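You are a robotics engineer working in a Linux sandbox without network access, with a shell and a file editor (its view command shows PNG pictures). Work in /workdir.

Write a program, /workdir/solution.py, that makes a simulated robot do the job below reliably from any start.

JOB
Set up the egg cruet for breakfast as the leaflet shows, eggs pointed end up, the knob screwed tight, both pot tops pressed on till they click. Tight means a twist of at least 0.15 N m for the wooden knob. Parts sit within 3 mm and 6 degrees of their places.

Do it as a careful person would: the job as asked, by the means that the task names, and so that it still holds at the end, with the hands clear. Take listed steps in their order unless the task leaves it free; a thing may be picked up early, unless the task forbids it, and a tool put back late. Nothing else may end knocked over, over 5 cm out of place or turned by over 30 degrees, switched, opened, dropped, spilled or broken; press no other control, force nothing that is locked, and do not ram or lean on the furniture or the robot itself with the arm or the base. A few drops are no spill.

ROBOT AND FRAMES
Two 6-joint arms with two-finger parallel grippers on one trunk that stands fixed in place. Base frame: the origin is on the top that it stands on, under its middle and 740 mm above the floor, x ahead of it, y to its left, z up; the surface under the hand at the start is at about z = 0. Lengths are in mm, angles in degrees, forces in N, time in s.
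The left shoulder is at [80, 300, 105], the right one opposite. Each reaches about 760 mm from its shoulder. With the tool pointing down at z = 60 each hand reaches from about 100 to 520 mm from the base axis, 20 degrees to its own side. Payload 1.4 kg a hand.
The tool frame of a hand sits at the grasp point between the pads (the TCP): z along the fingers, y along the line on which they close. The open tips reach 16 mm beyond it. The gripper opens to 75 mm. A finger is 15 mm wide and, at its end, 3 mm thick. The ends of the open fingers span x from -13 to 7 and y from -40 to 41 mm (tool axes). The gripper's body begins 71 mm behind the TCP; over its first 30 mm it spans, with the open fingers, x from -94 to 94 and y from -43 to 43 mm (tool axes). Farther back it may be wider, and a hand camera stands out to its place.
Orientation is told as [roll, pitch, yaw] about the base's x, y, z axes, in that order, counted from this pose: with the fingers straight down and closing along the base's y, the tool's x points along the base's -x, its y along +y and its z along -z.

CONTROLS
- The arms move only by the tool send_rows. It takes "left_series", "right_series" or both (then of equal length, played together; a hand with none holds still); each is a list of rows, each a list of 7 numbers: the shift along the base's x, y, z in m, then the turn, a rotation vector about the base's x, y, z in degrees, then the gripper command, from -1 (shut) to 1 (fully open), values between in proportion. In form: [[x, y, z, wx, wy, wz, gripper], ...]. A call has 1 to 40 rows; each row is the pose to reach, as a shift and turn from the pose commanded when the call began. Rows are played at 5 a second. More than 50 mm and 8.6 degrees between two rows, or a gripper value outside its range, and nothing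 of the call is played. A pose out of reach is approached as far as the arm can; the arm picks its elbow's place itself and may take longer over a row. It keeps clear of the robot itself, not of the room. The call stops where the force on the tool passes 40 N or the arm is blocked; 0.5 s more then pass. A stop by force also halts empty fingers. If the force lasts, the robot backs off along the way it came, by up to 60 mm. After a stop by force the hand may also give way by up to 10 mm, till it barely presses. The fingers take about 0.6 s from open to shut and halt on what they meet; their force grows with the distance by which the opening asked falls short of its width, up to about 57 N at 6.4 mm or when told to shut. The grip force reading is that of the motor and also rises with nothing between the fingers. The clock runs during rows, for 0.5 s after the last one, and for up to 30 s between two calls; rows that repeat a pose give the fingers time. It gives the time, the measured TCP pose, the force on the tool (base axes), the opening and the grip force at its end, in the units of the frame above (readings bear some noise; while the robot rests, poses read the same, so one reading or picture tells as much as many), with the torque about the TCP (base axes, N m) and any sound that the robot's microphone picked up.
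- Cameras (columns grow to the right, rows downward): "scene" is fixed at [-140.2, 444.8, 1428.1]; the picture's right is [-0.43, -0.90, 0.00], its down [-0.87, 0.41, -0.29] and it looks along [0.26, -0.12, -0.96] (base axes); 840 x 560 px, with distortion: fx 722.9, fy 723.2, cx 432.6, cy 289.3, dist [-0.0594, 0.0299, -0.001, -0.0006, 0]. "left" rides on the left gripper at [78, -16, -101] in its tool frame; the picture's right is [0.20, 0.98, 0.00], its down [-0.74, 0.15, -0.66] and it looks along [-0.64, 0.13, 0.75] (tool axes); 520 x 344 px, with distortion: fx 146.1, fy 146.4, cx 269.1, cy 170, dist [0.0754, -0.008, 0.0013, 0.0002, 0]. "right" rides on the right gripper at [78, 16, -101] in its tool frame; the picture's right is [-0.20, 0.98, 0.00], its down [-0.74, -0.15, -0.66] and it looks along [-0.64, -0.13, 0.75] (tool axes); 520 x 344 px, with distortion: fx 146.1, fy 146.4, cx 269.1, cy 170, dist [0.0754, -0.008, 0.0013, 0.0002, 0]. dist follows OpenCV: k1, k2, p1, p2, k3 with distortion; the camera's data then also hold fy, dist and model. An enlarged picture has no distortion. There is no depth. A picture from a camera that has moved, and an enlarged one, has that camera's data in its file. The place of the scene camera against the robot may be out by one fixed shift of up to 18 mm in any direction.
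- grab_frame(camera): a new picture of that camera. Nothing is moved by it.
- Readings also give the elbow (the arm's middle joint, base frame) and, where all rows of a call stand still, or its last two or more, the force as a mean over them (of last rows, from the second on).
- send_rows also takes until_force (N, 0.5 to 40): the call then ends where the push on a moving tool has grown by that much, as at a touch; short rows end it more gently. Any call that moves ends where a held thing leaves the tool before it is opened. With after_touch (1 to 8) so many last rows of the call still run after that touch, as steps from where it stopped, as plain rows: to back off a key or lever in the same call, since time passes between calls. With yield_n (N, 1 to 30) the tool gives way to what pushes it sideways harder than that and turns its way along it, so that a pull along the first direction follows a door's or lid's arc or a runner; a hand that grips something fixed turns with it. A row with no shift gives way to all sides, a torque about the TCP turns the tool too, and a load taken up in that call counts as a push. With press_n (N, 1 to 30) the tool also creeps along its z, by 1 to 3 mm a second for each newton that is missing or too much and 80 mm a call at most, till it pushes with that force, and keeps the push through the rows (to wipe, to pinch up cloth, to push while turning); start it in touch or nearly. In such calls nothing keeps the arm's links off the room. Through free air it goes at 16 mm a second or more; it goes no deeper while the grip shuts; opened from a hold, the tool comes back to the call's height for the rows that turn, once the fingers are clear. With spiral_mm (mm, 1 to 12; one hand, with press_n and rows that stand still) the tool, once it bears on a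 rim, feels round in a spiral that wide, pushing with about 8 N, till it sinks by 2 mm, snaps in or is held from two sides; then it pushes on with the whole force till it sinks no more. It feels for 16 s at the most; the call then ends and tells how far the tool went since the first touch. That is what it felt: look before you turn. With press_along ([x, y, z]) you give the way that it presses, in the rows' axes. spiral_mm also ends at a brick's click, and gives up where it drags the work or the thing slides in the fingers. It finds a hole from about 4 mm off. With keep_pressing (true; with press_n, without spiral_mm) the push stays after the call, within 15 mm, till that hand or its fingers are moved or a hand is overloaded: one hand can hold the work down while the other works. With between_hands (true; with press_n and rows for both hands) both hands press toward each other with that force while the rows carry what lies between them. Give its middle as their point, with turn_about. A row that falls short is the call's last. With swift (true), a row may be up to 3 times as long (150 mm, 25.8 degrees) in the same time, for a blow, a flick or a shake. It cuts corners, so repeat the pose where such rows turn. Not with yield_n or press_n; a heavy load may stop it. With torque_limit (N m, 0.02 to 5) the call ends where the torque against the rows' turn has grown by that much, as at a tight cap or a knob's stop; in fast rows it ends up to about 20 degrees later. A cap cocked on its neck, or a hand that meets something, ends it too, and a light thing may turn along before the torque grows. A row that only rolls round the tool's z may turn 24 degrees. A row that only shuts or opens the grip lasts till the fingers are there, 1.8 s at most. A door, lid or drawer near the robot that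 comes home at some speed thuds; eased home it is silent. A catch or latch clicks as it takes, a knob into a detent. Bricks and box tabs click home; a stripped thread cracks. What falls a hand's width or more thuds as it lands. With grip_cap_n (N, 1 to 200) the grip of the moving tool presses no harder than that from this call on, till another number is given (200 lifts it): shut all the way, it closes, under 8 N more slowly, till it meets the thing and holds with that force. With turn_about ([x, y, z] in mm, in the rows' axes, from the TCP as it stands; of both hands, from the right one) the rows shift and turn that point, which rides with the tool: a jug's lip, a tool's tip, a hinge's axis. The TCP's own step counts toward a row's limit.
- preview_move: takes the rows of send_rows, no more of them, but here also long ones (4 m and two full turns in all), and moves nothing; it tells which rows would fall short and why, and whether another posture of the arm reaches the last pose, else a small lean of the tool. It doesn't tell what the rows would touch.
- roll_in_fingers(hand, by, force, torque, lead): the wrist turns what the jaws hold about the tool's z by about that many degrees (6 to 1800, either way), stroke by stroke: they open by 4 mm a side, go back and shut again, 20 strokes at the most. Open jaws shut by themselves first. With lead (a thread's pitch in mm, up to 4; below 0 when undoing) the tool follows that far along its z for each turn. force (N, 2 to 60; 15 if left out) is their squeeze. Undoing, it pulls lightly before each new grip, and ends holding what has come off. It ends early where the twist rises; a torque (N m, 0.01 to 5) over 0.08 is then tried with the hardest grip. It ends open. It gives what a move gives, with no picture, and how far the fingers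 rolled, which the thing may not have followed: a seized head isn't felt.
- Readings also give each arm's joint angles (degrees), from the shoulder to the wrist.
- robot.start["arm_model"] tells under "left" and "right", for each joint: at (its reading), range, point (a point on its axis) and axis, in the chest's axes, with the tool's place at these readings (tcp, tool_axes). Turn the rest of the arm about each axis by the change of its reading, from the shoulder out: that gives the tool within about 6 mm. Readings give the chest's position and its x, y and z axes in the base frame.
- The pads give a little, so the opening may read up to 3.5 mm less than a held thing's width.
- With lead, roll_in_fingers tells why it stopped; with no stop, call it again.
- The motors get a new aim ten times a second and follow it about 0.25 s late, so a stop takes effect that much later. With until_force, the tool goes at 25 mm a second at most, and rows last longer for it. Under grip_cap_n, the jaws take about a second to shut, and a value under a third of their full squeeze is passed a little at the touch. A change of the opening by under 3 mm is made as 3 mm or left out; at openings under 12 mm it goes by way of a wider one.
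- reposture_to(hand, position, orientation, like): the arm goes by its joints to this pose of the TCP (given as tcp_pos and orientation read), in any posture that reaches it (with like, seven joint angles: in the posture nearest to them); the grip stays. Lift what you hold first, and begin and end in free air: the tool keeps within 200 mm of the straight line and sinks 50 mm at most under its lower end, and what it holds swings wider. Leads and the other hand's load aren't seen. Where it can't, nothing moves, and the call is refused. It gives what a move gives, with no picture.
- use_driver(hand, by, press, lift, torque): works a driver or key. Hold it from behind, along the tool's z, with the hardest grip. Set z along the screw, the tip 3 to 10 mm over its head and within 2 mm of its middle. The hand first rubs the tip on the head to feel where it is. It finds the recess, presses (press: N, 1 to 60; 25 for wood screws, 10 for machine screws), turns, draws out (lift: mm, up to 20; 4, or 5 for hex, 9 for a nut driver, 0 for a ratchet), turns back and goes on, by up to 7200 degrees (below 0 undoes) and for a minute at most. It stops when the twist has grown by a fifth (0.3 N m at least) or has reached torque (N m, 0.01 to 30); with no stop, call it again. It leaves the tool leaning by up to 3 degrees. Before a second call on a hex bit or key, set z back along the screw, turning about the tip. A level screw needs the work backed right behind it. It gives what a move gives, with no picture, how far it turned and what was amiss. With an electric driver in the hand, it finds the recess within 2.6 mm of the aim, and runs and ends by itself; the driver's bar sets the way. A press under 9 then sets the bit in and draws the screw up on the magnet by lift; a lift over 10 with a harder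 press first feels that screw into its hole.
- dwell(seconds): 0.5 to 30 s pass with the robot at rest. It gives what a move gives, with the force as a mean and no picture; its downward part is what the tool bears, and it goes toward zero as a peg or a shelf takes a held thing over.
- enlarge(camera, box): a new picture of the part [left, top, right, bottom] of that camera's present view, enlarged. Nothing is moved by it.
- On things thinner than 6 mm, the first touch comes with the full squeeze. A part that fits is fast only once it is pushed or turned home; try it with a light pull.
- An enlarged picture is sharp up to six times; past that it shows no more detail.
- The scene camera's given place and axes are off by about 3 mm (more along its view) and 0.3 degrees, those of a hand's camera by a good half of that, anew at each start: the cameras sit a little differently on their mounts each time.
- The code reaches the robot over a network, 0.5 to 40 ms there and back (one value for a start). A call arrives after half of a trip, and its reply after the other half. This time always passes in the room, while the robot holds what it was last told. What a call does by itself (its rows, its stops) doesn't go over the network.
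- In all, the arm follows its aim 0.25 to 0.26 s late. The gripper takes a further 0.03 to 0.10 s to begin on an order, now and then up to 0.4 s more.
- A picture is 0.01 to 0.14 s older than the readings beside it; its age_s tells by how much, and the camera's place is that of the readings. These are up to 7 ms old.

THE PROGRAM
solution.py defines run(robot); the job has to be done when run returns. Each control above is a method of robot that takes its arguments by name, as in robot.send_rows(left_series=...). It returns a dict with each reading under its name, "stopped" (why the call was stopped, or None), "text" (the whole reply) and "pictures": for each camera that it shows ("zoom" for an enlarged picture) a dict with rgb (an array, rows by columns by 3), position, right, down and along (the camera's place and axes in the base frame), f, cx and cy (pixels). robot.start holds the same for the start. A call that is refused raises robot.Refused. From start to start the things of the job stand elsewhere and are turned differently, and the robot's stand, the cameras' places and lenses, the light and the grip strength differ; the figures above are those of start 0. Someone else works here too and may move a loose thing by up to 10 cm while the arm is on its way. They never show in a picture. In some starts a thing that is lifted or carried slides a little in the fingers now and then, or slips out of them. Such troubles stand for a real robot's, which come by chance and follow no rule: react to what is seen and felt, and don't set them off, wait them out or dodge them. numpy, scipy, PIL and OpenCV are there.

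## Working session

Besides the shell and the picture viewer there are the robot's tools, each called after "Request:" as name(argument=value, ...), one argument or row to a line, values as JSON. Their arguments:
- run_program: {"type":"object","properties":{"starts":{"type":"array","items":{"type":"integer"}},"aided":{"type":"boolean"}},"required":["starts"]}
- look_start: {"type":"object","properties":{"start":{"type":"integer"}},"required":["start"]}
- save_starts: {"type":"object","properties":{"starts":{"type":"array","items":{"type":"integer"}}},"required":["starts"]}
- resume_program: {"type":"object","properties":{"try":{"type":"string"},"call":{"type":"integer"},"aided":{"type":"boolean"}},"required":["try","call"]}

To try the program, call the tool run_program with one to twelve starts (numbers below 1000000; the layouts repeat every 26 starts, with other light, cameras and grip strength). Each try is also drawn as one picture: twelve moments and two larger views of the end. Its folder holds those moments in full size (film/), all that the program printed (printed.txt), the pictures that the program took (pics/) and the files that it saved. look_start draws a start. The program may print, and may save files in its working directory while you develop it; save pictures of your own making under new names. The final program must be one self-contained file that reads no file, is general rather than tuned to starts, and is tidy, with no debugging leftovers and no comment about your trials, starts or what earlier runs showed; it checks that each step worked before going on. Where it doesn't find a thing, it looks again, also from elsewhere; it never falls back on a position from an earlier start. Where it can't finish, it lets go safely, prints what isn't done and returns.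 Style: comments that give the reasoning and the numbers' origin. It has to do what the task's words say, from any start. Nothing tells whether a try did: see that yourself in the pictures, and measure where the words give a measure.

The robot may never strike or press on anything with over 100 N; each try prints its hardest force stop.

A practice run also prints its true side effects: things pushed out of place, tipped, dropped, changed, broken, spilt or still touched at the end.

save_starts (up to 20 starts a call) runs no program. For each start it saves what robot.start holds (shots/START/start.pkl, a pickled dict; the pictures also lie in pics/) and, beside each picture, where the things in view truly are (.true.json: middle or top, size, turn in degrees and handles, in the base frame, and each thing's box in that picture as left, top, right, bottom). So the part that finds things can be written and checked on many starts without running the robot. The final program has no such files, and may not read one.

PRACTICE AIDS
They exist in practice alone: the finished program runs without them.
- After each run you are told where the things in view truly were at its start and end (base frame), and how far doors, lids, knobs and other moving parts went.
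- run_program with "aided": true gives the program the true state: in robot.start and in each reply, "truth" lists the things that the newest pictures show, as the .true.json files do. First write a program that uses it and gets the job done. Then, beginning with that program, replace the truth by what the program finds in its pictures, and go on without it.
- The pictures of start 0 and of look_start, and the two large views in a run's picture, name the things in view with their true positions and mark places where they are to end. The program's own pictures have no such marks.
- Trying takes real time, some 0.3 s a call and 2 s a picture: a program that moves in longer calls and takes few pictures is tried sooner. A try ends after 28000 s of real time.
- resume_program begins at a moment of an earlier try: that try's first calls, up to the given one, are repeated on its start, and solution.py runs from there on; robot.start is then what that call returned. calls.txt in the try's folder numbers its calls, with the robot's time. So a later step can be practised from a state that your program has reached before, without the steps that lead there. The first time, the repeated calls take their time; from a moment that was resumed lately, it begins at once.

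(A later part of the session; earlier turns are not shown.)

View /workdir/dev/v/b.png

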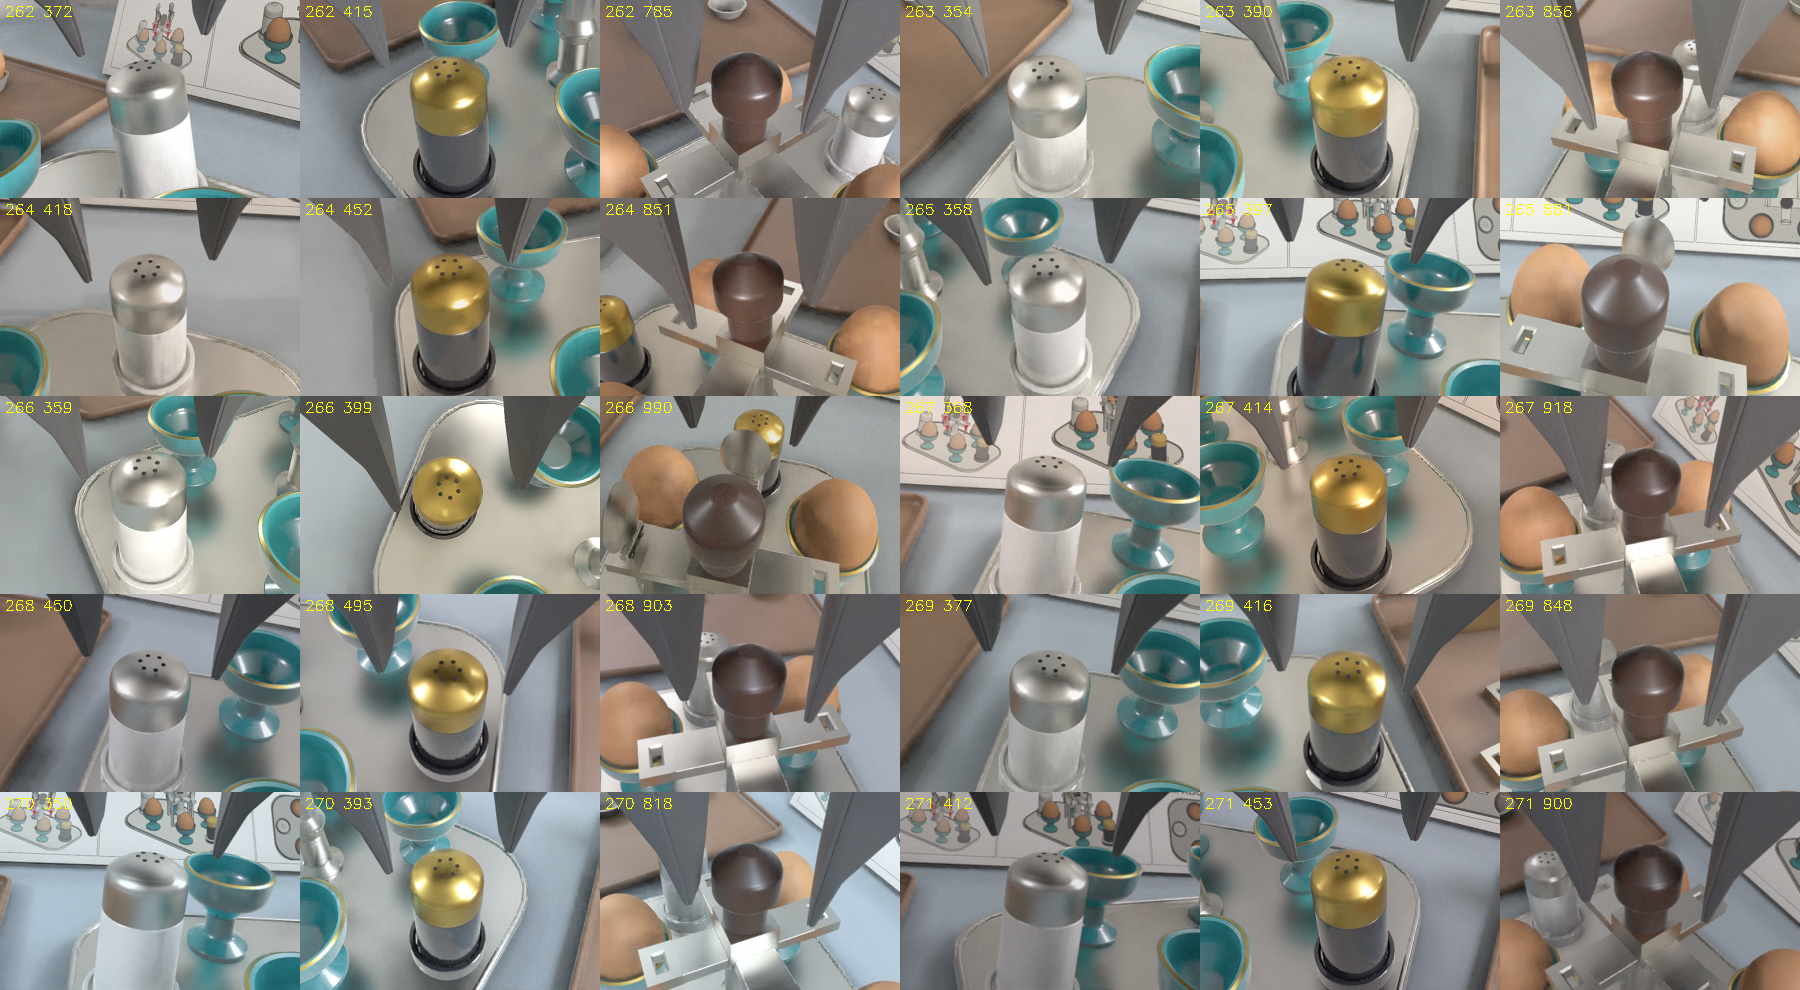

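View /workdir/dev/v/a.png

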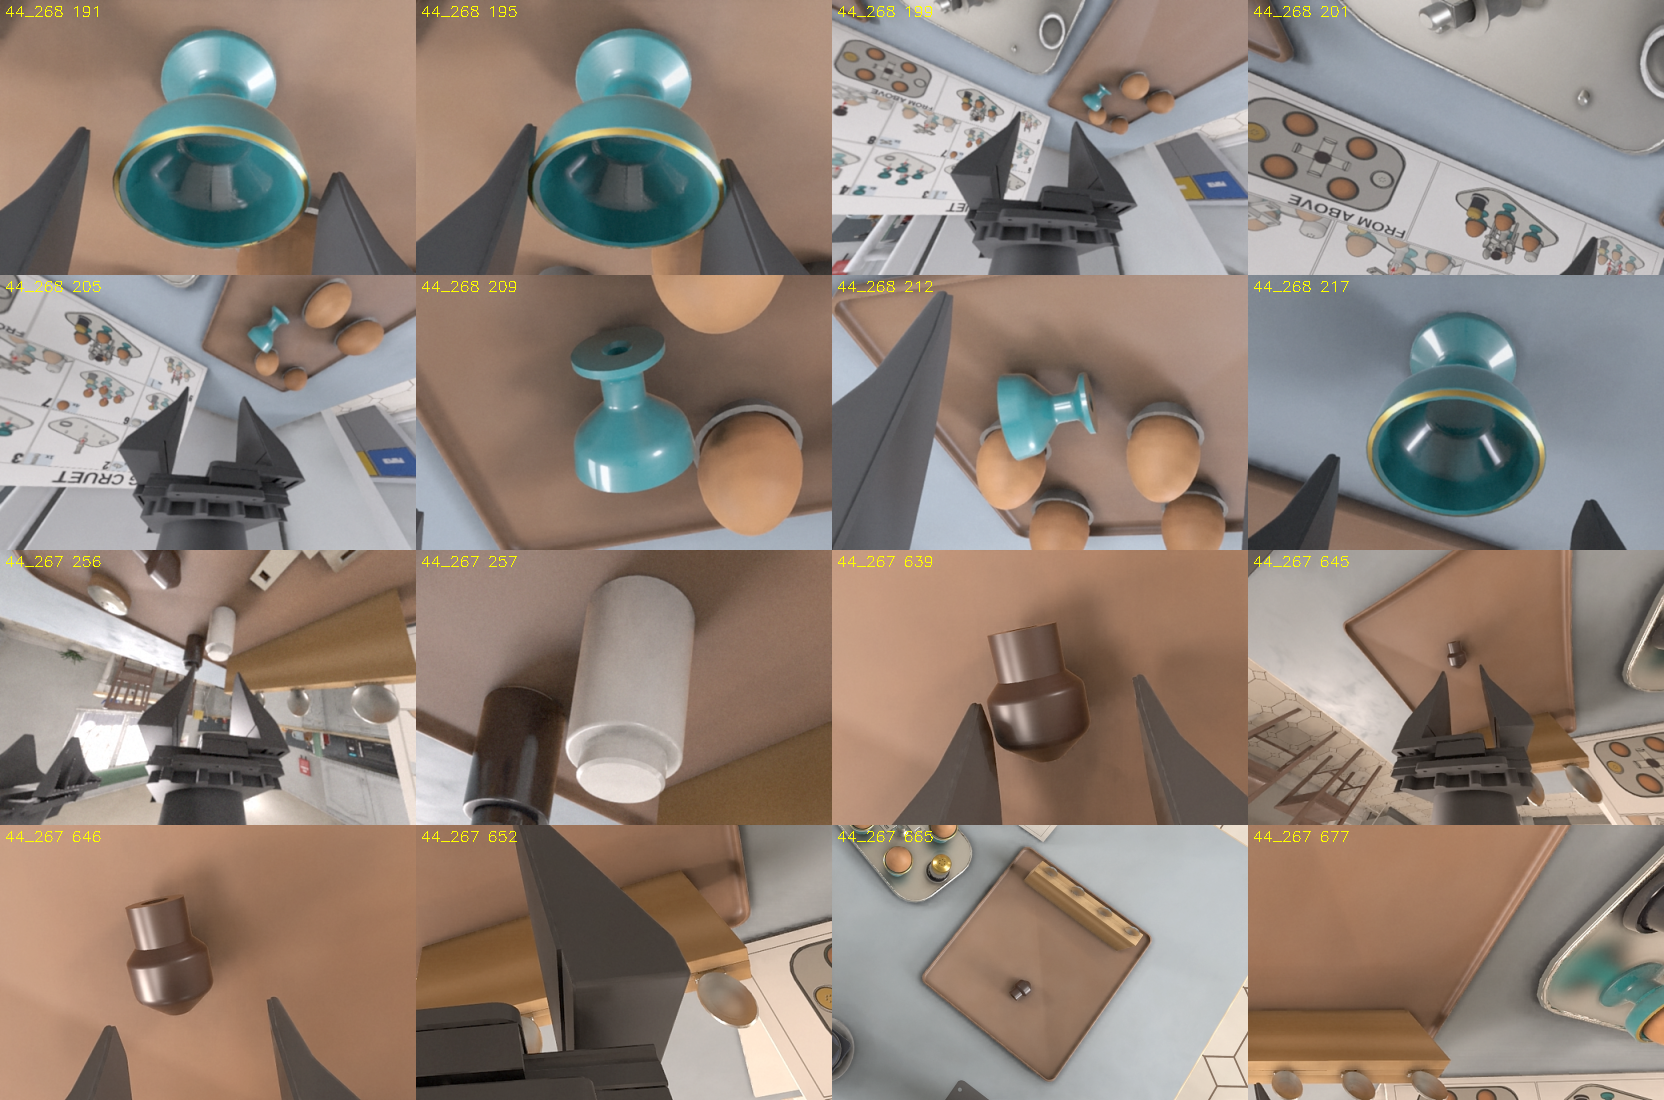

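```bash
cd /workdir && cmp solution.py runs/044_start271/solution.py && echo "solution.py is the validated file" && wc -l solution.py && grep -n -i "open(\|#DEV\|pickle\|truth\|say(" solution.py; echo checked
```

```text
solution.py is the validated file
2153 solution.py
checked
```

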